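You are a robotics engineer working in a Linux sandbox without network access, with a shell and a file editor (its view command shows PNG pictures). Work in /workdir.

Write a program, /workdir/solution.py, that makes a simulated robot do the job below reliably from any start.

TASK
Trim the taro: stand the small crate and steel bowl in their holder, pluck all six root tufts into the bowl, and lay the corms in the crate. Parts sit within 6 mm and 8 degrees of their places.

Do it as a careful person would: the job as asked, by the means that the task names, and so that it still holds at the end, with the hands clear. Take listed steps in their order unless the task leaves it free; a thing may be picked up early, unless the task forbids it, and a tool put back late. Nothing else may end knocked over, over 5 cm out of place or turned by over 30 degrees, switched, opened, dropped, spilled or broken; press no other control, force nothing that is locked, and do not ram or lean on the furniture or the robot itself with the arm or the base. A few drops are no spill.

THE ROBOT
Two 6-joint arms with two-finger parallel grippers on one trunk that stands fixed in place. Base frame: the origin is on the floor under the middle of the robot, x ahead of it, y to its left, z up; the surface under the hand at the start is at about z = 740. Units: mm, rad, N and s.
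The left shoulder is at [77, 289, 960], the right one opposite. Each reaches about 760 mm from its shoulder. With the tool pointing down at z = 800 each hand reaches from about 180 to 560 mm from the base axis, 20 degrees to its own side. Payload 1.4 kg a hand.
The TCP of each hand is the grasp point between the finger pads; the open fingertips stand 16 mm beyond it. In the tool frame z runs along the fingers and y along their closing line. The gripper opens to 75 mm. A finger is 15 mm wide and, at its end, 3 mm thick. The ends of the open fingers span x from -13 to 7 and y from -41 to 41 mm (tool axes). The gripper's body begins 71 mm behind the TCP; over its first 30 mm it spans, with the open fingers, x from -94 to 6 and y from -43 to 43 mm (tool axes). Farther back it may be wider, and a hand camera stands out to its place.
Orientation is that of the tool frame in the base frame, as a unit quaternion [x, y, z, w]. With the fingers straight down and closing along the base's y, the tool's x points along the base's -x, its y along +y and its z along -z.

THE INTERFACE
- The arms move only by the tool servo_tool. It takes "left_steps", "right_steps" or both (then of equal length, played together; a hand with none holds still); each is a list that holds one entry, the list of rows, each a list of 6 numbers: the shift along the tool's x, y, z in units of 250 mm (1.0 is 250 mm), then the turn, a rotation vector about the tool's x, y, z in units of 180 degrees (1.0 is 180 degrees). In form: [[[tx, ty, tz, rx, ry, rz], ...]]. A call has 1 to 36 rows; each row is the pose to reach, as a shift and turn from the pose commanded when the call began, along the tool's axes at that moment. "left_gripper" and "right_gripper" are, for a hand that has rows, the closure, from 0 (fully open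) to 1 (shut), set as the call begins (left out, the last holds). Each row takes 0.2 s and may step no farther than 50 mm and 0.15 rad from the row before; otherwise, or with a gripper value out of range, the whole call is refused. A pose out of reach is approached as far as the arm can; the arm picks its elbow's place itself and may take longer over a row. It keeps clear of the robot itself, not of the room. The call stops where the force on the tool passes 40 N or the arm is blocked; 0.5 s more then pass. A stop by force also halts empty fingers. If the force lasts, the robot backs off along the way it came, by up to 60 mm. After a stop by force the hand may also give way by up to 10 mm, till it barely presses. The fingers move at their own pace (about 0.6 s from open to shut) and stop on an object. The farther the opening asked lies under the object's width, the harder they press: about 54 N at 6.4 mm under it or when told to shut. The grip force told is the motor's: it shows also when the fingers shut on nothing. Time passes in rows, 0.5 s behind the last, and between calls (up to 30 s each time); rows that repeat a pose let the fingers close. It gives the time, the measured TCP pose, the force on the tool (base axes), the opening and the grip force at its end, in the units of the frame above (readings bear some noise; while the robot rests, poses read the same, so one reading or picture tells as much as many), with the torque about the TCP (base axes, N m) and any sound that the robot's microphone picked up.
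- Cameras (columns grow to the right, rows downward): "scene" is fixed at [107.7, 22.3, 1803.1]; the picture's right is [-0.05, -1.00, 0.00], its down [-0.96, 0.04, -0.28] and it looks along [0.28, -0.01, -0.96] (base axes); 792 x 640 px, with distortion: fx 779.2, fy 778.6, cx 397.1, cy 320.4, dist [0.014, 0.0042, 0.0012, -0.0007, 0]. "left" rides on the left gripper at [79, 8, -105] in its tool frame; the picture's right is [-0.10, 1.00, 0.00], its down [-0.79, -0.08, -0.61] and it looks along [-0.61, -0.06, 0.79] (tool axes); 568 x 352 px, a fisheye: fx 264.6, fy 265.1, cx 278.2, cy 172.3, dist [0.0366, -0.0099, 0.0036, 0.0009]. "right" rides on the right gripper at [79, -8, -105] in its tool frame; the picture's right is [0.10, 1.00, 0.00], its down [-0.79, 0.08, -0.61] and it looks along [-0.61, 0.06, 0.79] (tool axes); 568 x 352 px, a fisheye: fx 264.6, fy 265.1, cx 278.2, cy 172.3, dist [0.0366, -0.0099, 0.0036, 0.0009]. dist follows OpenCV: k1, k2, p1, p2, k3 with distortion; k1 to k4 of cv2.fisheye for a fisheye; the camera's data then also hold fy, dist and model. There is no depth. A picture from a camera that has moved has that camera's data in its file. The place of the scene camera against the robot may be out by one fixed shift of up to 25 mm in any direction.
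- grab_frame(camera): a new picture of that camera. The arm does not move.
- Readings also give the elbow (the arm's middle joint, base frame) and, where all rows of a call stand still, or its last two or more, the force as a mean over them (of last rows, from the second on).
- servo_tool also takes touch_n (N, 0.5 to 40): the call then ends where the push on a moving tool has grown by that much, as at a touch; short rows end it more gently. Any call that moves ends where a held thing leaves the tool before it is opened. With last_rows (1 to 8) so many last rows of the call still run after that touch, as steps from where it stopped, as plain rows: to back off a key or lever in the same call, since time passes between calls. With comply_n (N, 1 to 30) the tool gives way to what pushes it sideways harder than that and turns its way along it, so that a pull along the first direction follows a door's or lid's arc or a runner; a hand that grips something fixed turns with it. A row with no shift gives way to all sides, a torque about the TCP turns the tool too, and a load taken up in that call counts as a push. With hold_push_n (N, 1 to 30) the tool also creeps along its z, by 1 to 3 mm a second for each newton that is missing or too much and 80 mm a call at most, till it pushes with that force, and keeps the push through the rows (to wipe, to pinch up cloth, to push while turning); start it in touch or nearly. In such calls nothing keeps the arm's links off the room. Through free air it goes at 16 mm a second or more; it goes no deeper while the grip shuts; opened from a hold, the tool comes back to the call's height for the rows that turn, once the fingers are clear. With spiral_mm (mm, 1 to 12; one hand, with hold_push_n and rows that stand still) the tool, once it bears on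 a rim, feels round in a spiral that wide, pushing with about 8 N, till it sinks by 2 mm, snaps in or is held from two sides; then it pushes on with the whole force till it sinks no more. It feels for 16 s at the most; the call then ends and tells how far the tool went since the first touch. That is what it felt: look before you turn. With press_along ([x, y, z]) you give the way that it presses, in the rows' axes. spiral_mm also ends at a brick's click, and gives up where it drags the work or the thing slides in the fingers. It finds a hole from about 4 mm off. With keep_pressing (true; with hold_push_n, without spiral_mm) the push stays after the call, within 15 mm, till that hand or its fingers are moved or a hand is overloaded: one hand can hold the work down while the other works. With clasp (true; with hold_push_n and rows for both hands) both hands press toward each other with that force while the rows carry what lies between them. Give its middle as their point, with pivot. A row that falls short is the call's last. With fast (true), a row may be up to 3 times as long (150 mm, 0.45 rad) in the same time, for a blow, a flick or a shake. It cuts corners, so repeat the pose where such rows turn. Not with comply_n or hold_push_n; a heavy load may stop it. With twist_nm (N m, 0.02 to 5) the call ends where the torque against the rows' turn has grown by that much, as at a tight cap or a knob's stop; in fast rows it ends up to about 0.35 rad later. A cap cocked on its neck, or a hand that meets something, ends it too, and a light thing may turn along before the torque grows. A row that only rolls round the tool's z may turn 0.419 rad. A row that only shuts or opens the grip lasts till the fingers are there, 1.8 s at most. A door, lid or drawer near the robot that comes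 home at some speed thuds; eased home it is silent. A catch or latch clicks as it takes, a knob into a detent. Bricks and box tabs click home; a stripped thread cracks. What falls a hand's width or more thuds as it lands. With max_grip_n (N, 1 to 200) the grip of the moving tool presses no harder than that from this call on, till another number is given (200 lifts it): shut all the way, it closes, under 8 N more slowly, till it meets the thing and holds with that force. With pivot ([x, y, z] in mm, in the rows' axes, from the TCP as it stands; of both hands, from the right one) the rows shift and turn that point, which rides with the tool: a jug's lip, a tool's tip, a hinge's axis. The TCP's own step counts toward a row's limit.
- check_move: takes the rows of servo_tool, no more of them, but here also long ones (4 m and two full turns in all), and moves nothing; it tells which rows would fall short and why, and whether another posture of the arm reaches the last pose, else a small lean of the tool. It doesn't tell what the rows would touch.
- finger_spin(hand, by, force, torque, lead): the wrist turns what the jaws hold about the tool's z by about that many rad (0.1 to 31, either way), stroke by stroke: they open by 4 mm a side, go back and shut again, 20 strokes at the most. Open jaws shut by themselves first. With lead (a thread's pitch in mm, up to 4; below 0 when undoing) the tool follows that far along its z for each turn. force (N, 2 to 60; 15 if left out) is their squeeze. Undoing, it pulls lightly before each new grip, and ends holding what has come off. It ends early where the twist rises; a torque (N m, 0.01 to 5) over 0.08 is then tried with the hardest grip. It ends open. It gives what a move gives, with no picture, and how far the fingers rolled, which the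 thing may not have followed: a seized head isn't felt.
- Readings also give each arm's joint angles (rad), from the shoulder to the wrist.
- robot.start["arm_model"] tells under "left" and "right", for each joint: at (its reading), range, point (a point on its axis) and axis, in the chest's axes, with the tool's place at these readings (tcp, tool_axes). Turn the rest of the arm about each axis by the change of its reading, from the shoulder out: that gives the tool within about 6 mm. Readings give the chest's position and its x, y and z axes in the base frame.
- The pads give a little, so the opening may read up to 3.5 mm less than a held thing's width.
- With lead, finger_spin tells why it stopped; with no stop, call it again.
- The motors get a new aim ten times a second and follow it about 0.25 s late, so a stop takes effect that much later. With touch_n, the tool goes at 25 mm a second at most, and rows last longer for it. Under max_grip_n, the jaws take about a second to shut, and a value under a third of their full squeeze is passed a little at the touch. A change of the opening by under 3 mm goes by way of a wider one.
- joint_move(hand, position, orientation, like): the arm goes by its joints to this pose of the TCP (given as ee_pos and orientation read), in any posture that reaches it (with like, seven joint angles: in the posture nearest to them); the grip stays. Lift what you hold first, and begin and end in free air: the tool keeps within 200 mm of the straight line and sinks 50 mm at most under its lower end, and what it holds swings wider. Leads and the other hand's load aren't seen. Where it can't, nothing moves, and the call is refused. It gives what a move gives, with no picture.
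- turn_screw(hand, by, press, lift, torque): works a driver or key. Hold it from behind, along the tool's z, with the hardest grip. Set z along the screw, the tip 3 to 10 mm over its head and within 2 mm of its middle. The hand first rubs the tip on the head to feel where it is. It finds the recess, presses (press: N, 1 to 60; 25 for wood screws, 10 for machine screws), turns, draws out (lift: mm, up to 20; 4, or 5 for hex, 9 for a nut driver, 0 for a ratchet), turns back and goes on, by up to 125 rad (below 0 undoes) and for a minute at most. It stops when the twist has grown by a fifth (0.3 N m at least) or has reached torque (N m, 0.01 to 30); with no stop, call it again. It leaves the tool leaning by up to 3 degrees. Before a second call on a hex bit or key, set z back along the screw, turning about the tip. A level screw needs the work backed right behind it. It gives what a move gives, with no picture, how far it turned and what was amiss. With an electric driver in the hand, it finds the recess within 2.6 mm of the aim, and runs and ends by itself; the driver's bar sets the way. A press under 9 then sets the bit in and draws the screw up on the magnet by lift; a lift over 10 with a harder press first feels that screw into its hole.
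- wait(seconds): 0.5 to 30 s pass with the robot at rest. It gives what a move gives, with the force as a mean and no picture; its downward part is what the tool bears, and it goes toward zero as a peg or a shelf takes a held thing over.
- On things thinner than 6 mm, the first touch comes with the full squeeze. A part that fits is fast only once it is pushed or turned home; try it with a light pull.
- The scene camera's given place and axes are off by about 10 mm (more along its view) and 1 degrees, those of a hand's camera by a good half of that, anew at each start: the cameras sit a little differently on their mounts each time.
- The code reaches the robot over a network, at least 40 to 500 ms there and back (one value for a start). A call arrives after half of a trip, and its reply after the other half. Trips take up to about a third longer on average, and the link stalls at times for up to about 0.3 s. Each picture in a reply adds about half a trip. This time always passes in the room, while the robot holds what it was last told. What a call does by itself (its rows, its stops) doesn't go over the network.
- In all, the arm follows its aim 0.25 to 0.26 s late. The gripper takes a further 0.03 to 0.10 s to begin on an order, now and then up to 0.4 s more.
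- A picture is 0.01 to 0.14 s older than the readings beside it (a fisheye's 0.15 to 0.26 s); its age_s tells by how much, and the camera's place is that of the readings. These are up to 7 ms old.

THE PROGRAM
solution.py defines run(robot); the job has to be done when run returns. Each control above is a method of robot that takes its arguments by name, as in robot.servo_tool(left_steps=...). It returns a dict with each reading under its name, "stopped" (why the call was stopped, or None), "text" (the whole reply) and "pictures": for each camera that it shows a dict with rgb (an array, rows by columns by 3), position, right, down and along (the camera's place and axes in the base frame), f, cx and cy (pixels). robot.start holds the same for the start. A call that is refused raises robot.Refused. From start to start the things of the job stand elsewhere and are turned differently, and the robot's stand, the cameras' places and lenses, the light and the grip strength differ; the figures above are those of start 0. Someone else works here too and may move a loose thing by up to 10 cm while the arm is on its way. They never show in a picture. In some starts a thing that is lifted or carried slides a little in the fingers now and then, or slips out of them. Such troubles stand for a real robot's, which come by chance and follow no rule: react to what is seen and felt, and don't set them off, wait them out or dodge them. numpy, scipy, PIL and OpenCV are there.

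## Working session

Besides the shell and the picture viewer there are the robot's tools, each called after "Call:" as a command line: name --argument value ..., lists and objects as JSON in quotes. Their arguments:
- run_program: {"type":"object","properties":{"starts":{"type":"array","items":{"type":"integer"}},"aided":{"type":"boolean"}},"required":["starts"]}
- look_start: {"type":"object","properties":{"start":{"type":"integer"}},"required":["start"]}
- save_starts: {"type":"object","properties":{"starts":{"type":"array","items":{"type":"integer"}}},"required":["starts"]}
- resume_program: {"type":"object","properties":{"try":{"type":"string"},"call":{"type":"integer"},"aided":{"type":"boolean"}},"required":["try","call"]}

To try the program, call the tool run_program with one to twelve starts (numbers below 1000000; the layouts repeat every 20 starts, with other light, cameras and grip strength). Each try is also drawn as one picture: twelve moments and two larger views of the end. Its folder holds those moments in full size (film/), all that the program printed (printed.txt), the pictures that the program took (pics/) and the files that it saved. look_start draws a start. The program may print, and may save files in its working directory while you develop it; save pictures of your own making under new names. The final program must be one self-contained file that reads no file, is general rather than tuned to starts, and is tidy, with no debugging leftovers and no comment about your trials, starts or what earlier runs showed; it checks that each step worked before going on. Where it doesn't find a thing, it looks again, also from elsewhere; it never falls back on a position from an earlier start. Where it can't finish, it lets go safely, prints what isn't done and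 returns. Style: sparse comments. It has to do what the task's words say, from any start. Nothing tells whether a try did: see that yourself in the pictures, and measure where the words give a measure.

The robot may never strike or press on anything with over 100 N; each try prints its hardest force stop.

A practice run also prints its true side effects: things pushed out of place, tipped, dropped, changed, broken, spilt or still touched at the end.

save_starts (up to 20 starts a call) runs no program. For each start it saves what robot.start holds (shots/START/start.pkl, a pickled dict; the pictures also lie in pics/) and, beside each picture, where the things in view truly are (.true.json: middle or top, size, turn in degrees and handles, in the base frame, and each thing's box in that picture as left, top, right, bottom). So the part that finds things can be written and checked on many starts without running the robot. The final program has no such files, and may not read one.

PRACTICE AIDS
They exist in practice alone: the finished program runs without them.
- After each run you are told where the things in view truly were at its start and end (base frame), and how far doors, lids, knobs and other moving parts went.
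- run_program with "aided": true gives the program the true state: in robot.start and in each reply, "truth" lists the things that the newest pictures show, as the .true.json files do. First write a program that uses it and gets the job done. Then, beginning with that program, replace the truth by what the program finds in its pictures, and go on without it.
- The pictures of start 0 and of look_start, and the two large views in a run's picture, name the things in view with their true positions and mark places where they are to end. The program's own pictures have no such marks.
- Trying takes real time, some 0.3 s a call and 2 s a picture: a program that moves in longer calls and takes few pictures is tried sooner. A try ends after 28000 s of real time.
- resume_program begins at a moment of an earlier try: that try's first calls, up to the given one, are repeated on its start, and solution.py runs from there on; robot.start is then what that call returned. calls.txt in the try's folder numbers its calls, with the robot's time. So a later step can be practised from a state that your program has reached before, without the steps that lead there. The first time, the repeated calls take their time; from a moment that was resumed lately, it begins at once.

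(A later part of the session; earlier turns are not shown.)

```bash
cd /workdir; cat src/1_kin.py src/3_world.py
```

```text
"""Trim the taro.

The arms calibrate themselves on the holder, seat the crate and the bowl in it,
pluck each tuft hand against hand, and then lay the corms in the crate.
Units are mm, rad and N; poses are 4x4 matrices.
"""
import itertools
from contextlib import suppress
from functools import cached_property, partial

import cv2
import numpy as np
from scipy.optimize import least_squares
from scipy.spatial.distance import cdist
from scipy.spatial.transform import Rotation

# Sizes of the things of the job; places on the holder count from its middle.
TABLE_Z = 740.0
TABLE_TOP = np.array([73.0, 0.0, 0.0]), np.array([330.0, 660.0, 9.0])
PLATE = np.array([196.0, 410.0, 3.0])
RIM_HEIGHT = 13.0
FRAME_AT, RING_AT = np.array([0.0, 80.0, 3.0]), np.array([0.0, -125.0, 3.0])
CRATE, CRATE_WALL, CRATE_FLOOR = np.array([160.0, 220.0, 75.0]), 6.5, 5.0
BOWL_FOOT, BOWL_RIM, BOWL_HEIGHT = 50.0, 71.5, 63.0
CARD_WIDTH, CARD_SLANT, CARD_LEAN = 420.0, 305.0, 0.515
CORM_LONG, CORM_SHORT, TUFT_RADIUS, TUFT_OUT = 29.0, 22.0, 12.5, 34.0
CORM_COUNT = 6
CELLS = np.array([[x, y] for x in (31.0, -31.0) for y in (-66.0, 0.0, 66.0)])

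SIDE = {"left": 1.0, "right": -1.0}
OTHER = {"left": "right", "right": "left"}
OPEN = 75.0
# The elbow is kept bent: in a straight arm the joints' friction reads as a large force.
Q_LOW = np.array([-2.583, -1.536, 0.6, -1.536, 0.035, -2.059])
Q_HIGH = np.array([3.019, 2.059, 3.054, 1.536, 3.107, 2.059])
UPPER_ARM, FOREARM, FOREARM_BEND = 264.0, np.hypot(245.0, 60.0), np.arctan2(60.0, 245.0)
UP = np.array([0.0, 0.0, 1.0])
DOWN = np.diag([-1.0, 1.0, -1.0])


class Setback(Exception):
    """A step did not work out; the job looks again and goes on from what it sees."""


# ---------------------------------------------------------------- geometry

def norm(v):
    return np.linalg.norm(v, axis=-1)


def unit(v):
    v = np.asarray(v, float)
    return v / np.maximum(norm(v), 1e-12)[..., None]


def turn(axis, angle):
    angle = np.asarray(angle, float)
    i, j = (axis + 1) % 3, (axis + 2) % 3
    T = np.zeros(angle.shape + (4, 4))
    T[..., axis, axis] = T[..., 3, 3] = 1
    T[..., i, i] = T[..., j, j] = np.cos(angle)
    T[..., j, i], T[..., i, j] = np.sin(angle), -np.sin(angle)
    return T


def rx(angle):
    return turn(0, angle)


def ry(angle):
    return turn(1, angle)


def rz(angle):
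    return turn(2, angle)


def shift(x, y=None, z=None):
    p = np.asarray(x, float) if y is None else np.stack(np.broadcast_arrays(x, y, z), -1)
    T = np.tile(np.eye(4), p.shape[:-1] + (1, 1))
    T[..., :3, 3] = p
    return T


def pose(p, R):
    T = shift(p)
    T[..., :3, :3] = R
    return T


def inv(T):
    R = np.swapaxes(T[..., :3, :3], -1, -2)
    return pose(-(R @ T[..., :3, 3:])[..., 0], R)


def apply(T, P):
    P = np.asarray(P, float)
    moved = P @ np.swapaxes(T[..., :3, :3], -1, -2)
    return moved + (T[..., :3, 3] if P.ndim == 1 else T[..., None, :3, 3])


def twist(x):
    return pose(x[:3], cv2.Rodrigues(np.asarray(x[3:6], float))[0])


def untwist(T):
    return np.concatenate([T[..., :3, 3], Rotation.from_matrix(T[..., :3, :3]).as_rotvec()], -1)


def heading(T):
    return np.arctan2(T[..., 1, 0], T[..., 0, 0])


def lean(T):
    return np.arccos(np.minimum(np.abs(T[..., 2, 2]), 1))


def wrap(angle, period=2 * np.pi):
    return (angle + period / 2) % period - period / 2


def combos(*axes):
    return [a.ravel() for a in np.meshgrid(*axes, indexing="ij")]


def line(A, B, count=12):
    d = untwist(inv(A) @ B)
    return np.array([A @ twist(d * s) for s in np.linspace(0, 1, count)])


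def pointing(p, azimuth, tilt=0.0, roll=0.0):
    """Tool pose at p, the fingers tilted from straight down toward an azimuth."""
    return shift(p) @ rz(azimuth) @ ry(-np.asarray(tilt)) @ pose(np.zeros(3), DOWN) @ rz(roll)


# ---------------------------------------------------------------- arms

def shoulder(hand):
    return np.array([60.0, 300.0 * SIDE[hand], 960.0])


def bearing(hand, p):
    d = np.asarray(p, float) - shoulder(hand)
    return np.arctan2(d[..., 1], d[..., 0])


def chain(hand, q):
    """Frames of the six links and of the tool."""
    s = SIDE[hand]
    q = np.moveaxis(np.asarray(q, float), -1, 0)
    steps = [shift(shoulder(hand)) @ rz(-s * q[0]), shift(20, 0, 0) @ ry(q[1]),
             shift(0, 0, UPPER_ARM) @ ry(q[2] - np.pi / 2), shift(245, 0, 60) @ ry(q[3]),
             shift(74, 0, 0) @ rz(s * (q[4] - np.pi / 2)), rx(-s * q[5]),
             shift(166.3, 0, -44) @ ry(np.pi / 2)]
    return list(itertools.accumulate(steps, np.matmul))


def fk(hand, q):
    return chain(hand, q)[-1]


def ik(hand, T, offset=0.0):
    """Joint angles and the room left to the nearest limit, which is negative out of reach."""
    s = SIDE[hand]
    W = apply(T, [-44, 0, -166.3]) - shoulder(hand)
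    azimuth = np.arctan2(W[..., 1], W[..., 0])
    A = rz(-azimuth) @ T
    pitch = np.arctan2(-A[..., 2, 2], A[..., 0, 2])
    swing = np.arcsin(np.clip(A[..., 1, 2], -1, 1))
    sin, cos = np.sin(pitch), np.cos(pitch)
    roll = np.arctan2(sin * A[..., 0, 1] + cos * A[..., 2, 1], -sin * A[..., 0, 0] - cos * A[..., 2, 0])
    r, h = np.hypot(W[..., 0], W[..., 1]) - 20 - 74 * cos, W[..., 2] + 74 * sin
    k = (r * r + h * h - UPPER_ARM ** 2 - FOREARM ** 2) / (2 * UPPER_ARM * FOREARM)
    bend = np.arccos(np.clip(k, -1, 1))
    q1 = np.arctan2(r, h) - np.arctan2(FOREARM * np.sin(bend), UPPER_ARM + FOREARM * np.cos(bend))
    q2 = bend + FOREARM_BEND
    q = np.stack([-s * azimuth, q1, q2, pitch - q1 - q2 + np.pi / 2, np.pi / 2 + s * swing, -s * roll], -1)
    room = np.minimum(q + offset - Q_LOW, Q_HIGH - q - offset) * [1, 1, 0.35, 1, 0.5, 1]
    return q, np.minimum(room.min(-1), np.minimum((r - 60) / 300, bend - 0.1))


def levers(hand, q, link, p):
    """Torque on each joint per newton that hangs at the point p of a link."""
    s, F = SIDE[hand], chain(hand, q)
    axes = [[0, 0, -s], [0, 1, 0], [0, 1, 0], [0, 1, 0], [0, 0, s], [-s, 0, 0]]
    axes = np.array([f[:3, :3] @ axis for f, axis in zip(F, axes)])
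    d = (apply(F[link], p) - np.array(F)[:6, :3, 3]) / 1000
    return (d[:, 0] * axes[:, 1] - d[:, 1] * axes[:, 0]) * (np.arange(6) <= link)


def gravity_torque(hand, q):
    masses = [(1, [0, 0, 130], 1.2), (2, [130, 0, 50], 1.0), (3, [60, 0, 20], 0.45),
              (4, [30, 0, 0], 0.4), (5, [80, 0, 0], 0.6)]
    return sum(9.81 * mass * levers(hand, q, link, p) for link, p, mass in masses)


def finger_edges(z):
    """At depths z along a finger: its front x, its back x and its thickness."""
    z = -np.asarray(z, float)
    return (np.interp(z, [-8, 0, 20], [7.4, 8.2, 8.9]),
            np.interp(z, [-14, -5, 10, 25, 45, 56], [-7.5, -15.3, -28.7, -42.2, -57.8, -90]),
            np.interp(z, [-15, -8, 0, 10, 20, 32, 44, 56], [2.7, 3.7, 4.6, 6.5, 9.4, 14.3, 19.3, 22]))


def finger_points(gap, depths=(16, 10, 3, -5, -13, -22, -32, -43, -51, -58, -68)):
    points = []
    for z, front, back, thick in zip(depths, *finger_edges(depths)):
        for u in np.linspace(0, 1, 2 + int((front - back) / 16)):
            for y in (gap / 2, gap / 2 + thick * (1 - 0.4 * u * (z > -50))):
                points.append([front + u * (back - front), y, z])
    points = np.array(points)
    return np.array([points, points * [1, -1, 1]])


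def gripper_spheres(hand, gap):
    """The gripper with its camera as rows of x, y, z and radius, in the tool frame."""
    fingers = finger_points(gap).reshape(-1, 3)
    y = 8 * SIDE[hand]
    body = [[a, b, -82, 12] for a in np.linspace(-83, -5, 5) for b in np.linspace(-32, 32, 4)]
    motor = [[-44, 0, z, 32] for z in (-105, -135, -165)]
    camera = [[x, y, -123, 7] for x in range(-8, 80, 12)] + [[92, y, -122, 20]]
    return np.vstack([np.c_[fingers, np.zeros(len(fingers))], body, motor, camera])


LINKS = [(1, [0, 0, 0, 52]), (1, [0, 0, 70, 42]), (1, [0, 0, 135, 42]), (1, [0, 0, 200, 42]),
         (2, [0, 0, 0, 55]), (2, [35, 0, 60, 48]), (2, [90, 0, 60, 38]), (2, [140, 0, 60, 38]),
         (2, [190, 0, 60, 38]), (3, [0, 0, 0, 44]), (3, [35, 0, 45, 42]), (3, [74, 0, 55, 42]),
         (4, [0, 0, 0, 40])]


def arm_spheres(hand, q, tool):
    """Centres and radii of the spheres of an arm that carries the spheres `tool`."""
    F = chain(hand, q)
    links = np.stack([apply(F[i], s[:3]) for i, s in LINKS], -2)
    return np.concatenate([links, apply(F[-1], tool[:, :3])], -2), np.r_[[s[3] for _, s in LINKS], tool[:, 3]]


# ---------------------------------------------------------------- things

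def box_distance(P, middle, half):
    d = np.abs(P - middle) - half
    return norm(np.maximum(d, 0)) + np.minimum(d.max(-1), 0)


def balls(points, radius=0.0):
    points = np.atleast_2d(points)
    return np.c_[points, np.full(len(points), radius)]


def moved(T, spheres):
    return np.c_[apply(T, spheres[:, :3]), spheres[:, 3]]


class Thing:
    """Something with a pose T; `spheres` outline it in its own frame, within `reach` of its origin.

    A fit to a close view counts as a sighting from the score `sure` on.
    """
    spheres, reach, weight, sure = balls(np.zeros(3)), 45.0, 0.0, 0.35

    def __init__(self, T):
        self.T = T

    @property
    def at(self):
        return self.T[:3, 3]

    def distance(self, P):
        return (cdist(P, self.spheres[:, :3]) - self.spheres[:, 3]).min(1)


class Tuft(Thing):
    name, widths, sure = "tuft", (14, 32), 0.22
    spheres = balls(np.zeros(3), TUFT_RADIUS)


class Corm(Thing):
    """Its x axis is its long one; `tuft` is where its tuft sits in its own frame, if one was seen."""
    name, widths, weight = "corm", (30, 62), 0.6

    def __init__(self, T):
        self.T, self.tuft, self.bare = T, None, False

    @property
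    def spheres(self):
        body = balls(np.outer([-1, 1], [CORM_LONG - CORM_SHORT + 1, 0, 0]), CORM_SHORT + 1)
        return body if self.tuft is None else np.vstack([body, balls(self.tuft, TUFT_RADIUS + 1)])


class Crate(Thing):
    name, widths, reach, weight, sure = "crate", (3, 11), 160.0, 2.2, 0.5
    hand, place, foot = "left", FRAME_AT, rectangle(CRATE)
    spheres = balls(np.vstack([rectangle(CRATE, z=z)[::3] for z in (0, CRATE[2])]
                              + [np.c_[np.column_stack(combos([-50, 0, 50], [-75, -25, 25, 75])), np.zeros(12)]]))
    inside = rectangle(CRATE, -25, CRATE_FLOOR + CORM_SHORT)[::4]

    def holds(self, p):
        return (np.abs(apply(inv(self.T), p)[..., :2]) < CRATE[:2] / 2).all(-1)

    def distance(self, P):
        hollow = box_distance(P, UP * (CRATE_FLOOR + 200), np.r_[CRATE[:2] / 2 - CRATE_WALL, 200])
        return np.maximum(box_distance(P, UP * CRATE[2] / 2, CRATE / 2), -hollow)


class Bowl(Thing):
    name, widths, reach, weight, sure = "bowl", (1, 8), 100.0, 1.5, 0.2
    hand, place, foot = "right", RING_AT, circle(BOWL_FOOT)
    spheres = balls(np.vstack([circle(BOWL_FOOT, 0, 16), circle(BOWL_FOOT / 2, 0, 6), circle(BOWL_RIM, BOWL_HEIGHT, 20)]))
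    inside = circle(BOWL_FOOT, TUFT_RADIUS, 12)

    def holds(self, p):
        return norm(p[..., :2] - self.at[:2]) < BOWL_RIM - 4

    def distance(self, P):
        p, wall = np.c_[norm(P[:, :2]) - BOWL_FOOT, P[:, 2]], np.array([BOWL_RIM - BOWL_FOOT, BOWL_HEIGHT])
        side = norm(p - np.outer(np.clip(p @ wall / (wall @ wall), 0, 1), wall))
        return np.minimum(side, np.hypot(np.maximum(p[:, 0], 0), p[:, 1])) - 2


class Holder(Thing):
    reach = 240.0

    def distance(self, P):
        frame = np.maximum(box_distance(P, FRAME_AT, np.r_[CRATE[:2] / 2 + 10, RIM_HEIGHT - PLATE[2]]),
                           -box_distance(P, FRAME_AT, np.r_[CRATE[:2] / 2 + 3, 500]))
        ring = box_distance(np.c_[norm(P[:, :2] - RING_AT[:2]), P[:, 2]], [BOWL_FOOT + 7.5, 0], [3.5, RIM_HEIGHT])
        return np.minimum(box_distance(P, 0.0, np.r_[PLATE[:2] / 2, PLATE[2]]), np.minimum(frame, ring))


class Card(Thing):
    """The instruction card, which leans back from its lower edge."""
    reach = 450.0

    def __init__(self, T, width=CARD_WIDTH):
        self.T, self.width = T, width

    def distance(self, P):
        return box_distance(apply(ry(-CARD_LEAN), P), [60, 0, CARD_SLANT / 2], [60, self.width / 2, CARD_SLANT / 2])


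class Trunk(Thing):
    reach = 2000.0

    def distance(self, P):
        return box_distance(P, [0, 0, 500], [165, 432, 353])


# ---------------------------------------------------------------- planning

class Planner:
    """Rates poses and finds ways among the things that are known."""

    def __init__(self):
        self.things = [Trunk(np.eye(4))]
        self.floor = TABLE_Z + 110
        self.random, self.whim = np.random.default_rng(0), 0.0
        self.offset = {hand: np.zeros(6) for hand in SIDE}

    def of_kind(self, kind):
        return [thing for thing in self.things if isinstance(thing, kind)]

    def distance(self, P, skip=()):
        """Distance of points to the nearest thing, as far as it is under 90 mm."""
        flat = P.reshape(-1, 3)
        d = np.full(len(flat), 90.0)
        for thing in self.things:
            near = np.flatnonzero(norm(flat - thing.at) < thing.reach + 90)
            if thing not in skip and len(near):
                d[near] = np.minimum(d[near], thing.distance(apply(inv(thing.T), flat[near])))
        return d.reshape(P.shape[:-1])

    def clearance(self, hand, q, tool, skip=(), other=None):
        """Free space around an arm in postures q; `other` holds the spheres of the other arm."""
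        P, r = arm_spheres(hand, q, tool)
        d = np.minimum(self.distance(P, skip), P[..., 2] - self.floor + 6)
        d[:, 0] = 200
        if other is not None:
            d = np.minimum(d, [(cdist(p, other[0]) - other[1]).min(1) for p in P])
        return (d - r).min(1)

    def rate(self, hand, stages, cost=0.0, skip=(), other=None, enough=1):
        """Costs of candidates that each pass through stages of (poses, tool spheres).

        Infinite for those that won't do, and for some of those beyond the `enough` cheapest.
        """
        cost, postures = cost + self.whim * self.random.random(len(stages[0][0])), []
        for T, _ in stages:
            q, room = ik(hand, T, self.offset[hand])
            cost = np.where(room > 0.02, cost + 4 * np.exp(-np.abs(room) / 0.07) / len(stages), np.inf)
            postures.append(q)
        total, order = np.full(len(cost), np.inf), np.argsort(cost)[:np.isfinite(cost).sum()]
        for first in range(0, len(order), 100):
            part = order[first:first + 100]
            if (total < cost[part[0]] + first / 500).sum() >= enough:
                break
            total[part] = cost[part]
            for q, (_, tool) in zip(postures, stages):
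                if len(part):
                    free = self.clearance(hand, q[part], tool, skip, other)
                    total[part] += np.where(free > 0, 8 * np.exp(-np.abs(free) / 5) / np.sqrt(len(stages)), np.inf)
                    part = part[free > 0]
        return total

    def raised(self, hand, q, z, pull):
        T = fk(hand, q)
        inward = unit((shoulder(hand) - T[:3, 3]) * [1, 1, 0]) * pull
        q = ik(hand, shift(inward + UP * max(z - T[2, 3], 0)) @ T)[0]
        return np.clip(q, Q_LOW - self.offset[hand] + 0.03, Q_HIGH - self.offset[hand] - 0.03)

    def route(self, hand, start, goal, tool, other, margin):
        """Legs in joint space from start to goal, as low as will clear everything."""
        top = max(fk(hand, q)[2, 3] for q in (start, goal))
        ways = [[start, goal]]
        for lift, pull in itertools.product((0, 20, 45, 75, 120, 180), (0, 35, 70)):
            a, b = (self.raised(hand, q, top + lift, pull) for q in (start, goal))
            ways += [[start, a, b, goal], [start, a, goal], [start, b, goal]]
        a, b = (self.raised(hand, q, top + 100, 40) for q in (start, goal))
        for r, z, tilt in itertools.product((230, 320), (900, 980), (0.2, 0.9)):
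            via = ik(hand, pointing([shoulder(hand)[0] + r, shoulder(hand)[1], z], 0.0, tilt))[0]
            ways.append([start, a, np.r_[a[0], via[1:]], np.r_[b[0], via[1:]], b, goal])
        best = (-np.inf, None)
        for way in ways:
            legs = [np.linspace(a, b, int(np.abs(b - a).max() / 0.04) + 3)
                    for a, b in zip(way, way[1:]) if np.abs(b - a).max() > 1e-4] or [np.array([start, goal])]
            path = np.vstack(legs)
            free = self.clearance(hand, path, tool, other=other)
            gone = np.r_[0, np.cumsum(norm(np.diff(fk(hand, path)[:, :3, 3], axis=0)))]
            wanted = np.minimum(margin, np.minimum(free[0] + 0.25 * gone, free[-1] + 0.25 * (gone[-1] - gone)) - 2)
            spare = (free - wanted).min()
            if spare >= 0:
                return legs
            if spare > best[0] and free.min() > min(4, free[0] - 2, free[-1] - 2):
                best = (spare, legs)
        if best[1] is None:
            raise Setback(f"no free way for the {hand} arm")
        return best[1]


def cheapest(cost, what):
    if not np.isfinite(cost).any():
        raise Setback(f"no free pose to {what}")
    return int(np.argmin(cost))
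```

```bash
cd /workdir; cat src/4_find.py src/5_move.py
```

```text
# ---------------------------------------------------------------- finding things

def dark_on_light(view, side):
    inner, outer = np.maximum(side(view.blue, -2), side(view.blue, -4)), np.minimum(side(view.blue, 2), side(view.blue, 4))
    return view.blue, 10, (inner < 75) & (outer - inner > 25) & (side(view.clear, -3) * side(view.clear, 3) > 0.99)


def brown_on_any(view, side):
    inner, outer = side(view.blueness, -3), side(view.blueness, 3)
    fits = (inner < -0.03) & (outer - inner > 0.08) & (outer > -0.17)
    return view.blueness, 0.04, fits & (side(view.clear, -2) * side(view.clear, 2) > 0.99)


def lip_on_any(view, side):
    """The bowl's rim, which is lighter or greyer than what lies outside it."""
    fits = (np.abs(side(view.blueness, -3)) < 0.15) & (side(view.grey, -2) > 45)
    return view.lip, 8, fits & (side(view.clear, -3) * side(view.clear, 3) > 0.99)


def crate_outline(view, T, above):
    outline = box_outline(CRATE, inv(T)[:3, 3])
    return outline[:, apply(view.T @ T, outline[0])[:, 2] > above]


def bowl_outline(*_):
    outward = circle(1.0, count=90)
    return np.array([circle(BOWL_RIM, BOWL_HEIGHT, 90), np.cross(UP, outward), outward])


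def corm_outline(_, T):
    axes = np.array([CORM_LONG, CORM_SHORT, CORM_SHORT])
    eye = inv(T)[:3, 3] / axes
    a = unit(np.cross(eye, [0.3, 0.5, 0.1]))
    ring = circle(np.sqrt(1 - 1 / (eye @ eye)), count=40) @ [a, np.cross(unit(eye), a), np.zeros(3)]
    return np.array([(ring + eye / (eye @ eye)) * axes, unit(np.cross(eye, ring) * axes), unit(ring * axes)])


def fit_pose(views, T, *how):
    x, share, _ = fit_outline(views, lambda v, x: inv(v.T) @ T @ twist(x), *how)
    return T @ twist(x), share


def fit_vessel(views, thing, T, free=False):
    """Pose of the crate or the bowl near T, on level ground or else free, and the share of its outline found."""
    outline, kind, turn = bowl_outline, lip_on_any, 1e-4
    if isinstance(thing, Crate):
        outline, kind, turn = partial(crate_outline, above=(TABLE_Z + RIM_HEIGHT + 3) * free), dark_on_light, 0.1
    cov = spread([10, 10, 6], [0.06, 0.06, turn], 0.3) if free else spread([15, 15, 1], [0.004, 0.004, turn], 0.3)
    return fit_pose(views, T, outline, kind, cov, (14, 8, 5, 3, 3))


def fit_corm(views, T, held=False):
    """Pose of a corm near T, on level ground or else held, and the share of its outline found."""
    def fit(start, cov):
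        return fit_pose(views, start, corm_outline, brown_on_any, cov, (7, 5, 4, 4), lambda view: 2 * view.scale(T[:3, 3]))

    if held:
        aside = 8 * np.array([[0, 0], [1, 0], [-1, 0], [0, 1], [0, -1]]) @ views[0].T[:3, :2].T
        fits = [fit(start, spread(6, [1e-3, 0.3, 0.3], 0.7)) for start in shift(aside) @ T]
    else:
        turns = rz(heading(T) + np.array([0, 1.05, -1.05]))
        fits = [fit(start, spread([15, 15, 1.5], [1e-3, 0.05, 0.7], 0.7)) for start in shift(T[:3, 3]) @ turns]
    return max(fits, key=lambda found: found[1])


def root_score(views, P, corm_at=None):
    """How much balls at the points P look like a tuft, leaving out views in which the corm hides them."""
    total, weight = 0.0, 0.1
    for view in views:
        scale, uv = view.scale(P.mean(0)), view.project(P)
        rows, columns = np.indices((41, 41)) - 20
        disc = np.clip((TUFT_RADIUS * scale - np.hypot(rows, columns) * 2) / 3 + 0.5, 0, 1).astype(np.float32)
        roots, clear = (cv2.filter2D(cv2.resize(image, None, fx=0.5, fy=0.5, interpolation=cv2.INTER_AREA), -1, disc / disc.sum())
                        for image in (view.roots * view.clear, view.clear))
        w = sample(view.clear, uv) * scale ** 2
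        if corm_at is not None:
            w = w * np.clip(2 * (unit(P - corm_at) @ unit(view.eye - corm_at)) + 1.3, 0, 1)
        total, weight = total + w * sample(roots, uv / 2 - 0.25), weight + w * sample(clear, uv / 2 - 0.25)
    return total / weight


def fit_tuft(views, guess, corm_at=None):
    """Place of a tuft near a guess, on a corm or else on level ground, and its score."""
    P = guess + np.column_stack(combos(*[np.arange(-10, 10.1)] * 3))
    score = root_score(views, P, corm_at)
    if corm_at is None:
        liked = score - 0.003 * (P[:, 2] - guess[2]) ** 2
    else:
        liked = score - 0.0005 * (norm(P - corm_at) - TUFT_OUT - 1) ** 2
    return np.average(P, 0, np.exp((liked - liked.max()) / 0.01)), score[liked.argmax()]


def find_tuft(views, corm):
    """Sets where the corm's tuft is, or None."""
    around, up = combos(np.arange(0, 2 * np.pi, 0.15), np.arange(-0.35, 1.57, 0.12))
    P = corm.at + TUFT_OUT * np.c_[np.cos(up) * np.cos(around), np.cos(up) * np.sin(around), np.sin(up)]
    at, score = fit_tuft(views, P[np.argmax(root_score(views, P, corm.at) + 0.08 * np.sin(up))], corm.at)
    corm.tuft = apply(inv(corm.T), at) if score > Tuft.sure else None
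    return score


def cover(view, image, vessel, z, radius, spare):
    """The fewest discs at height z in a vessel that cover what an image marks there, but for a spare area."""
    x, y = combos(*[np.arange(-120, 120.1, 1.5)] * 2)
    P = apply(vessel.T, np.c_[x, y, np.full(len(x), z)])
    P = P[vessel.holds(P) & (sample(image, view.project(P)) > 0.4)].astype(np.float32)
    centres, uncovered = np.zeros((0, 3)), len(P)
    while uncovered * 1.5 ** 2 > spare and len(centres) < CORM_COUNT:
        centres = cv2.kmeans(P, len(centres) + 1, None, (cv2.TERM_CRITERIA_MAX_ITER, 30, 0), 8, cv2.KMEANS_PP_CENTERS)[2]
        uncovered = (cdist(P, centres).min(1) > radius).sum()
    return centres


def tufts_in(view, bowl):
    """Places of the tufts that a steep view shows in the bowl."""
    return cover(view, blur(view.roots, 1.5), bowl, TUFT_RADIUS + 2, TUFT_RADIUS + 4.5, 158)


def corms_in(view, vessel):
    """The corms that a steep view shows in the crate or the bowl."""
    skin = view.brown * view.clear * (blur(view.roots, 4) < 0.2)
    places = shift(cover(view, skin, vessel, CRATE_FLOOR + CORM_SHORT - 1, CORM_LONG + 3, 950))
    return [Corm(T @ rz(heading(fit_corm([view], T)[0]))) for T in places]


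def best_views(views, p, radius, count=4):
    rated = [(view.shows(p, radius) ** 2 * view.scale(p) * unit(view.eye - p)[2], view) for view in views]
    return [view for worth, view in sorted(rated, key=lambda r: -r[0])[:count] if worth > 0.05]


def disc(radius, z=0.0):
    return np.vstack([circle(r, z, int(r) + 4) for r in np.arange(radius, 0, -6.0)])


class Survey(Plan):
    """Finds the things on the table in a set of views."""

    def __init__(self, views, holder):
        super().__init__(views)
        self.holder = holder
        self.cells = np.dstack([self.x, self.y, np.full_like(self.x, TABLE_Z)])
        self.on_holder = apply(inv(holder), self.cells)
        self.allowed = box_distance(self.on_holder, *TABLE_TOP) < 1
        self.unexplained = {view: view.clear.copy() for view in views}

    def card(self):
        terms = []
        for z in (14, 40):
            light = self.layer(TABLE_Z + z, lambda v: 1.0 * (is_steel(v) & (v.grey > 90)) - is_table(v))
            x, half = z * np.tan(CARD_LEAN), CARD_WIDTH / 2
            terms += [(light, np.linspace([x, -half + 8, 0], [x, half - 8, 0], 40)),
                      (-light / 2, np.array([[x, s * (half + d), 0] for s in (-1, 1) for d in (8, 14, 20)]))]
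        terms.append((self.layer(TABLE_Z, is_table), np.linspace([-9, -half, 0], [-9, half, 0], 40)))
        behind = (self.on_holder[..., 0] > PLATE[0] / 2 - 10) & self.allowed
        score, T = self.best(terms, heading(self.holder) + np.radians(np.arange(-24, 25, 2)), behind)
        return Card(T @ shift(-5, 0, 0), CARD_WIDTH + 20) if score > 0.45 else Card(self.holder @ shift(100, 0, 0), 600)

    def leave_out(self, card):
        self.allowed &= box_distance(apply(inv(card.T), self.cells), [300, 0, 0], [300, card.width / 2, 9]) > 0

    def crate(self):
        low, high = (self.layer(TABLE_Z + z, lambda v: signed(v.blue < 70)) for z in (0, CRATE[2]))
        terms = [(high, rectangle(CRATE, -5)), (high, rectangle(CRATE, -25)), (low, rectangle(CRATE, -8)),
                 (-high, rectangle(CRATE, 14)), (-low, rectangle(CRATE, 14))]
        return self.best(terms, np.radians(np.arange(0, 180, 5)), self.allowed)

    def bowl(self):
        z = TABLE_Z + BOWL_HEIGHT
        inside = self.layer(z, lambda v: signed((v.blueness < 0.13) & (v.grey > 25)))
        edge = self.layer(z, lambda v: np.clip((cv2.dilate(v.lip, np.ones((5, 5))) - cv2.erode(v.lip, np.ones((5, 5)))) / 40, 0, 1))
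        terms = [(inside, disc(BOWL_RIM - 6)), (-inside / 2, circle(BOWL_RIM + 12)), (2 * edge, circle(BOWL_RIM)),
                 (-edge, circle(BOWL_RIM + 16)), (-edge, circle(BOWL_RIM - 14))]
        return self.best(terms, [0.0], self.allowed)

    def vessel(self, kind, last):
        """The crate or the bowl, where it was seen last or else anywhere; None if it isn't in sight."""
        def near(T, least):
            views = best_views(self.views, T[:3, 3] + 60 * UP, 90)
            T, share = fit_vessel(views, kind(T), T, free=self.ground(T[:3, 3]) > TABLE_Z) if views else (T, 0)
            note('  vessel',kind.name,'share %.2f'%share,T[:3,3]) #dev
            return kind(T) if share > least else None

        found = last and near(shift(*last.at[:2], self.ground(last.at)) @ rz(heading(last.T)), 0.45)
        if not found:
            score, T = self.crate() if kind is Crate else self.bowl()
            found = near(T, 0.3) if score > 0.3 else None
        return found

    def ground(self, p):
        return TABLE_Z + PLATE[2] * (box_distance(apply(inv(self.holder), p) * [1, 1, 0], 0.0, PLATE / 2) < 0)

    def explain(self, spheres):
        for view, (*p, radius) in itertools.product(self.views, spheres):
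            u, v = view.project(p)
            cv2.circle(self.unexplained[view], (int(u), int(v)), int(1.1 * (radius + 4) * view.scale(p)), 0, -1)

    def peaks(self, z, feature, radius, least, outside):
        """Points at height z over the ground, outside some vessels, where discs of a feature are not yet explained."""
        allowed = self.allowed & ~np.any([vessel.holds(self.cells) for vessel in outside], 0)
        for _ in range(12):
            score, T = self.best([(self.layer(TABLE_Z + z, feature, self.unexplained.get), disc(radius))], [0.0], allowed)
            if score < least:
                return
            allowed &= norm(self.cells - T[:3, 3]) > radius + 8
            yield np.r_[T[:2, 3], self.ground(T[:3, 3]) + z]

    def corms(self, crate, bowl, inside):
        """The corms that are known to be inside the crate or the bowl, and those outside."""
        found = list(inside)
        self.explain(np.vstack([balls(bowl.at + 30 * UP, 41)] + [moved(corm.T, corm.spheres) for corm in inside]))
        for p in self.peaks(CORM_SHORT - 2, lambda v: v.brown, 18, 0.55, [crate, bowl]):
            views = best_views(self.views, p, 35, 3)
            T, share = fit_corm(views, shift(p)) if views else (None, 0)
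            if share > 0.3 and all(norm(T[:3, 3] - other.at) > 32 for other in found):
                found.append(Corm(T))
                find_tuft(views, found[-1])
                self.explain(moved(T, found[-1].spheres))
        return found

    def tufts(self, crate, bowl):
        """The tufts that lie loose outside the bowl, the clearest first."""
        found = []
        for p in self.peaks(TUFT_RADIUS, lambda v: v.roots, 8, 0.3, [bowl]):
            views = best_views(self.views, p, 15, 3)
            at, score = fit_tuft(views, p + CRATE_FLOOR * crate.holds(p) * UP) if views else (None, 0)
            if score > 0.33:
                found.append((score, Tuft(shift(at))))
                self.explain(balls(at, TUFT_RADIUS + 2))
        return [tuft for _, tuft in sorted(found, key=lambda f: -f[0])]


# ---------------------------------------------------------------- moving

class Arm:
    """Joint readings q, the motors' aim, and the load with its pose `hold` in the tool's frame."""
    FRICTION = np.array([4.0, 7.0, 3.5, 5.0, 4.5, 5.0]) / 1000
    FRICTION_PER_NM = np.array([0.0, 0.7, 1.0, 4.0, 6.0, 6.0]) / 1000
    STIFFNESS = np.array([80.0, 80.0, 80.0, 10.0, 10.0, 10.0])
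    DROOP = np.array([0.0, 0.0, -3.0, 0.0, 0.0, 0.0]) / 1000

    def __init__(self, hand):
        self.hand, self.q, self.aim, self.gap = hand, None, None, OPEN
        self.carry(None)

    def carry(self, load, hold=None):
        self.load, self.hold, self.held_gap, self.weight = load, hold, self.gap, load.weight if load else 0.0

    def burden(self, q):
        return self.weight * levers(self.hand, q, 6, self.hold[:3, 3]) if self.load else 0.0

    def sag(self, q):
        """How far the aim must lie from the posture q to bear the load."""
        return self.DROOP - self.burden(q) / self.STIFFNESS

    def friction(self, q):
        return self.FRICTION + self.FRICTION_PER_NM * np.abs(gravity_torque(self.hand, q) + self.burden(q))

    @property
    def lead(self):
        """The part of the aim that bears on the joints' friction."""
        return self.aim - self.q - self.sag(self.q)

    @property
    def posture(self):
        return self.q, np.tanh((self.aim - self.q) / 0.002), gravity_torque(self.hand, self.q)

    def spheres(self, gap=None):
        tool = gripper_spheres(self.hand, self.gap if gap is None else gap)
        return np.vstack([tool, moved(self.hold, self.load.spheres)]) if self.load else tool


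class Motion:
    """Moves the arms to true poses, making up for their offsets and their friction."""

    def __init__(self, robot):
        self.robot, self.cal, self.plan = robot, Calibration(), Planner()
        self.arm = {hand: Arm(hand) for hand in SIDE}
        self.heard, self.calibrated = "", False
        self.read(robot.start)
        for arm in self.arm.values():
            arm.aim = arm.q.copy()

    def read(self, reply):
        self.heard += str(reply.get("heard", ""))
        for hand, arm in self.arm.items():
            arm.q, arm.gap = np.delete(reply[f"{hand}_joint angles"], 2), reply[f"{hand}_finger_gap"]

    def tool(self, hand):
        return self.cal.tool(hand, self.arm[hand].posture)

    def joints(self, hand):
        return ik(hand, self.tool(hand))[0]

    def held(self, hand):
        return self.tool(hand) @ self.arm[hand].hold

    def beside(self, hand, load=True):
        """The spheres of the other arm."""
        arm = self.arm[OTHER[hand]]
        return arm_spheres(arm.hand, self.joints(arm.hand), arm.spheres() if load else gripper_spheres(arm.hand, arm.gap))

    def servo(self, aims, **options):
        """Plays rows of joint aims; raises a Setback where an arm is stopped or loses its load."""
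        count = len(next(iter(aims.values())))
        for part in np.array_split(np.arange(count), (count + 35) // 36):
            steps = {}
            for hand, rows in aims.items():
                d = untwist(inv(fk(hand, self.arm[hand].aim)) @ fk(hand, rows[part]))
                steps[f"{hand}_steps"] = [(d / np.repeat([250, np.pi], 3)).tolist()]
            try:
                reply = self.robot.servo_tool(**steps, **options)
            except self.robot.Refused as refusal:
                raise Setback(f"a move was refused: {refusal}") from refusal
            self.read(reply)
            trouble = reply["stopped"] or next((key for key in reply if "out of reach" in key), None)
            for hand, rows in aims.items():
                self.arm[hand].aim = self.arm[hand].q.copy() if trouble else rows[part[-1]]
            for arm in self.arm.values():
                if arm.load and arm.gap < 0.45 * arm.held_gap:
                    trouble = f"the {arm.load.name} slipped from the {arm.hand} hand"
                    arm.carry(None)
            if trouble:
                raise Setback(trouble)

    def aims_along(self, hand, legs):
        """Aims for legs of true joint angles that begin where the arm stands."""
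        arm, path = self.arm[hand], np.vstack(legs)
        first = arm.q + arm.sag(arm.q) - self.joints(hand)
        last = self.cal.offset(hand, path[-1]) + arm.sag(path[-1])
        gone = np.r_[0, np.cumsum(norm(np.diff(path, axis=0)) + 1e-9)]
        path = path + first + np.outer(gone / gone[-1], last - first)
        aims, lead, friction = [arm.aim], arm.lead, arm.friction(path[-1])
        for step, q in zip(np.diff(path, axis=0), path[1:]):
            lead = np.clip(lead + 8 * step, -friction, friction)
            aims.append(q + lead)
        aims, ends = np.clip(aims, Q_LOW + 0.003, Q_HIGH - 0.003), np.cumsum([len(leg) for leg in legs])
        return [aims[max(a - 1, 0):b] for a, b in zip(np.r_[0, ends], ends)]

    @staticmethod
    def paced(hand, aims, step):
        """Rows along a path of aims that go `step` mm at most, and gather and lose speed gently."""
        T = fk(hand, aims)
        d = untwist(inv(T[:-1]) @ T[1:])
        turned = np.maximum(norm(d[:, 3:]), np.abs(np.diff(aims, axis=0)).max(1))
        effort = np.r_[0, np.cumsum(np.maximum(norm(d[:, :3]) / step, turned / min(0.135, step / 150)) + 1e-9)]
        for count in itertools.count(2):
            middles = np.arange(count) + 0.5
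            speed = np.minimum(1, min(0.8, 13 / step) * np.minimum(middles, count - middles))
            if speed.sum() >= effort[-1]:
                at = np.cumsum(speed) / speed.sum() * effort[-1]
                return list(np.column_stack([np.interp(at, effort, a) for a in aims.T]))

    def follow(self, ways, step, rest=0, **options):
        """Moves each hand along its legs, and then rests for some rows."""
        rows = {hand: sum((self.paced(hand, aims, step) for aims in self.aims_along(hand, legs)), [])
                for hand, legs in ways.items()}
        count = max(len(r) for r in rows.values()) + rest
        self.servo({hand: np.array(r + r[-1:] * (count - len(r))) for hand, r in rows.items()}, **options)

    def go(self, hand, T, gap=None, margin=20.0, rest=0):
        """Takes a free way to the pose T, and sets the opening on the way."""
        arm = self.arm[hand]
        tool = arm.spheres(None if gap is None else max(gap, arm.gap))
        legs = self.plan.route(hand, self.joints(hand), ik(hand, T)[0], tool, self.beside(hand), margin)
        self.follow({hand: legs}, 32 if arm.load else 45, rest, **({} if gap is None else {f"{hand}_gripper": 1 - gap / OPEN}))

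    def slide(self, goals, step=14.0, rest=0):
        """Moves each hand straight to its pose."""
        self.follow({hand: [ik(hand, line(self.tool(hand), T))[0]] for hand, T in goals.items()}, step, rest)

    def settle(self, hand, T, tolerance=1.5, point=np.eye(4), lever=60.0):
        """Corrects the hand's pose till a point that rides with it is as at T; gives what is left of the error."""
        arm, weights = self.arm[hand], np.repeat([1, lever], 3)
        for attempt in range(5):
            miss = untwist(inv(self.tool(hand) @ point) @ T @ point) * weights
            if norm(miss) < tolerance + 0.25 * attempt or attempt == 4:
                return norm(miss[:3])
            J = (untwist(inv(fk(hand, arm.q) @ point) @ fk(hand, arm.q + 1e-4 * np.eye(6)) @ point) * weights / 1e-4).T
            options, friction = [], arm.friction(arm.q)
            for free in itertools.product((0, 1), repeat=6):
                A = J * free
                step = np.linalg.solve(A.T @ A + 1200 * np.eye(6), A.T @ miss)
                reversals = norm(J.T) * friction @ (step * arm.lead < 0)
                options.append((norm(miss - J @ step) + 0.08 * reversals + 0.03 * sum(free), step))
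            step = min(options, key=lambda o: o[0])[1]
            step = step / max(1, np.abs(step).max() / 0.04)
            slack = np.sign(step) * np.clip(0.85 * friction - np.sign(step) * arm.lead, 0, 2 * friction)
            aim = np.clip(arm.aim + step + slack, Q_LOW + 0.003, Q_HIGH - 0.003)
            self.servo({hand: arm.aim + np.outer([0.55, 0.9, 1, 1], aim - arm.aim)})

    def grip(self, hand, gap):
        """Sets the opening and gives the one that is reached."""
        self.servo({hand: self.arm[hand].aim[None]}, **{f"{hand}_gripper": 1 - np.clip(gap, 0, OPEN) / OPEN})
        return self.arm[hand].gap

    def snap(self, hand, mask_other=True):
        arm = self.arm[hand]
        picture = self.robot.grab_frame(camera=hand)["pictures"][hand]
        view = View(picture, hand, arm.posture, arm.gap, self.cal.gain[hand])
        view.T = self.cal.camera(hand, arm.posture)
        view.beside = self.beside(hand, load=False) if mask_other else (np.zeros((0, 3)), np.zeros(0))
        view.mask_robot(self.cal.mount[hand], *view.beside)
        return view

    def viewpoints(self, hand, target, distances, rolls, above=0.2):
        """Tool poses whose camera has a point somewhat above its picture's middle, and the lines from there to the camera."""
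        swing, tilt, roll, distance = combos(np.linspace(-0.9, 0.9, 5), np.linspace(-0.45, 1.2, 12), rolls, distances)
        T = pointing(np.zeros(3), bearing(hand, target) + swing, tilt, roll)
        camera = T @ self.cal.mount[hand]
        out = -distance[:, None] * (camera[:, :3, :3] @ unit([0, -above, 1]))
        T[:, :3, 3] = target + out - camera[:, :3, 3]
        return T, out

    def look(self, hand, points, distance, apart=None, steepness=2.0):
        """A view of some points from about that distance, steep and from another side than the point `apart`."""
        points, arm = np.atleast_2d(points), self.arm[hand]
        target = points.mean(0)
        T, out = self.viewpoints(hand, target, distance * np.array([1, 1.2, 1.45, 1.75, 2.1]), np.linspace(-1.8, 1.8, 9), 0.36)
        cost = 0.3 * norm(ik(hand, T)[0] - self.joints(hand)) + 3 * norm(out) / distance + 4 * steepness * (1 - unit(out)[:, 2]) ** 2
        cost += 8 * hidden(apply(inv(T @ self.cal.mount[hand]), points)).mean(1)
        if apart is not None:
            cost += 25 * np.maximum(unit(out) @ unit(apart - target) - 0.82, 0)
        cost = self.plan.rate(hand, [(T, arm.spheres(OPEN) + [0, 0, 0, 15])], cost, other=self.beside(hand))
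        self.go(hand, T[cheapest(cost, "look from")], rest=2 * (arm.gap > OPEN - 3))
        if arm.gap <= OPEN - 3:
            self.grip(hand, OPEN)
        return self.snap(hand)

    @staticmethod
    def overhead(hand, azimuth):
        """A high pose near the shoulder; the azimuth counts outward."""
        azimuth = azimuth * SIDE[hand]
        return pointing(shoulder(hand) + [215 * np.cos(azimuth), 215 * np.sin(azimuth), 25], azimuth, -0.05)

    def park(self, hand, gap=None):
        if norm((self.overhead(hand, 0.5) - self.tool(hand))[:3, 3]) > 40:
            self.go(hand, self.overhead(hand, 0.5), gap)

    def sweep(self):
        """Views of the whole table, from both hands."""
        views = []
        self.park("right")
        for hand in SIDE:
            for azimuth in (-0.9, -0.2, 0.5):
                self.go(hand, self.overhead(hand, azimuth), OPEN, rest=2)
                views.append(self.snap(hand))
        return views

    def tour(self, hand, target):
        """Views of a point from postures that differ widely."""
        T, out = self.viewpoints(hand, target, (260, 330, 400), np.linspace(-1.7, 1.7, 7))
        cost = self.plan.rate(hand, [(T, self.arm[hand].spheres() + [0, 0, 0, 15])],
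                              np.where(unit(out)[:, 2] > 0.55, 0, np.inf), other=self.beside(hand), enough=len(T))
        q, chosen, views = ik(hand, T)[0] * [2, 2, 2, 1.5, 2, 1], [cheapest(cost, "see the holder from")], []
        while len(chosen) < 6:
            chosen.append(np.argmin(0.15 * cost - cdist(q, q[chosen]).min(1)))
        for i in sorted(chosen, key=lambda i: q[i, 5]):
            self.go(hand, T[i], rest=2)
            views.append(self.snap(hand))
        self.park(hand)
        return views

    def calibrate(self):
        """Finds the holder, learns the arms' errors from views of it, and gives these views."""
        cal = self.cal = Calibration()
        views = self.sweep()
        if not cal.find_holder(views):
            views += [self.look(hand, np.array([520, 0, TABLE_Z]), 330) for hand in SIDE]
            if not cal.find_holder(views):
                raise Setback("the holder is not in sight")
        self.plan.things[1:] = [Holder(cal.holder()), Card(cal.holder() @ shift(70, 0, 0), 750)]
        views = self.tour("left", cal.holder()[:3, 3]) + self.tour("right", cal.holder()[:3, 3]) + views
        if not cal.learn(views):
            raise Setback("the views of the holder do not agree")
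        self.plan.of_kind(Holder)[0].T, self.plan.floor = cal.holder(), TABLE_Z
        for hand in SIDE:
            self.plan.offset[hand] = cal.offset(hand, np.array([0.3, 0.7, 1.4, 0.7, 1.5, 0.0]))
        self.calibrated = True
        return views
```

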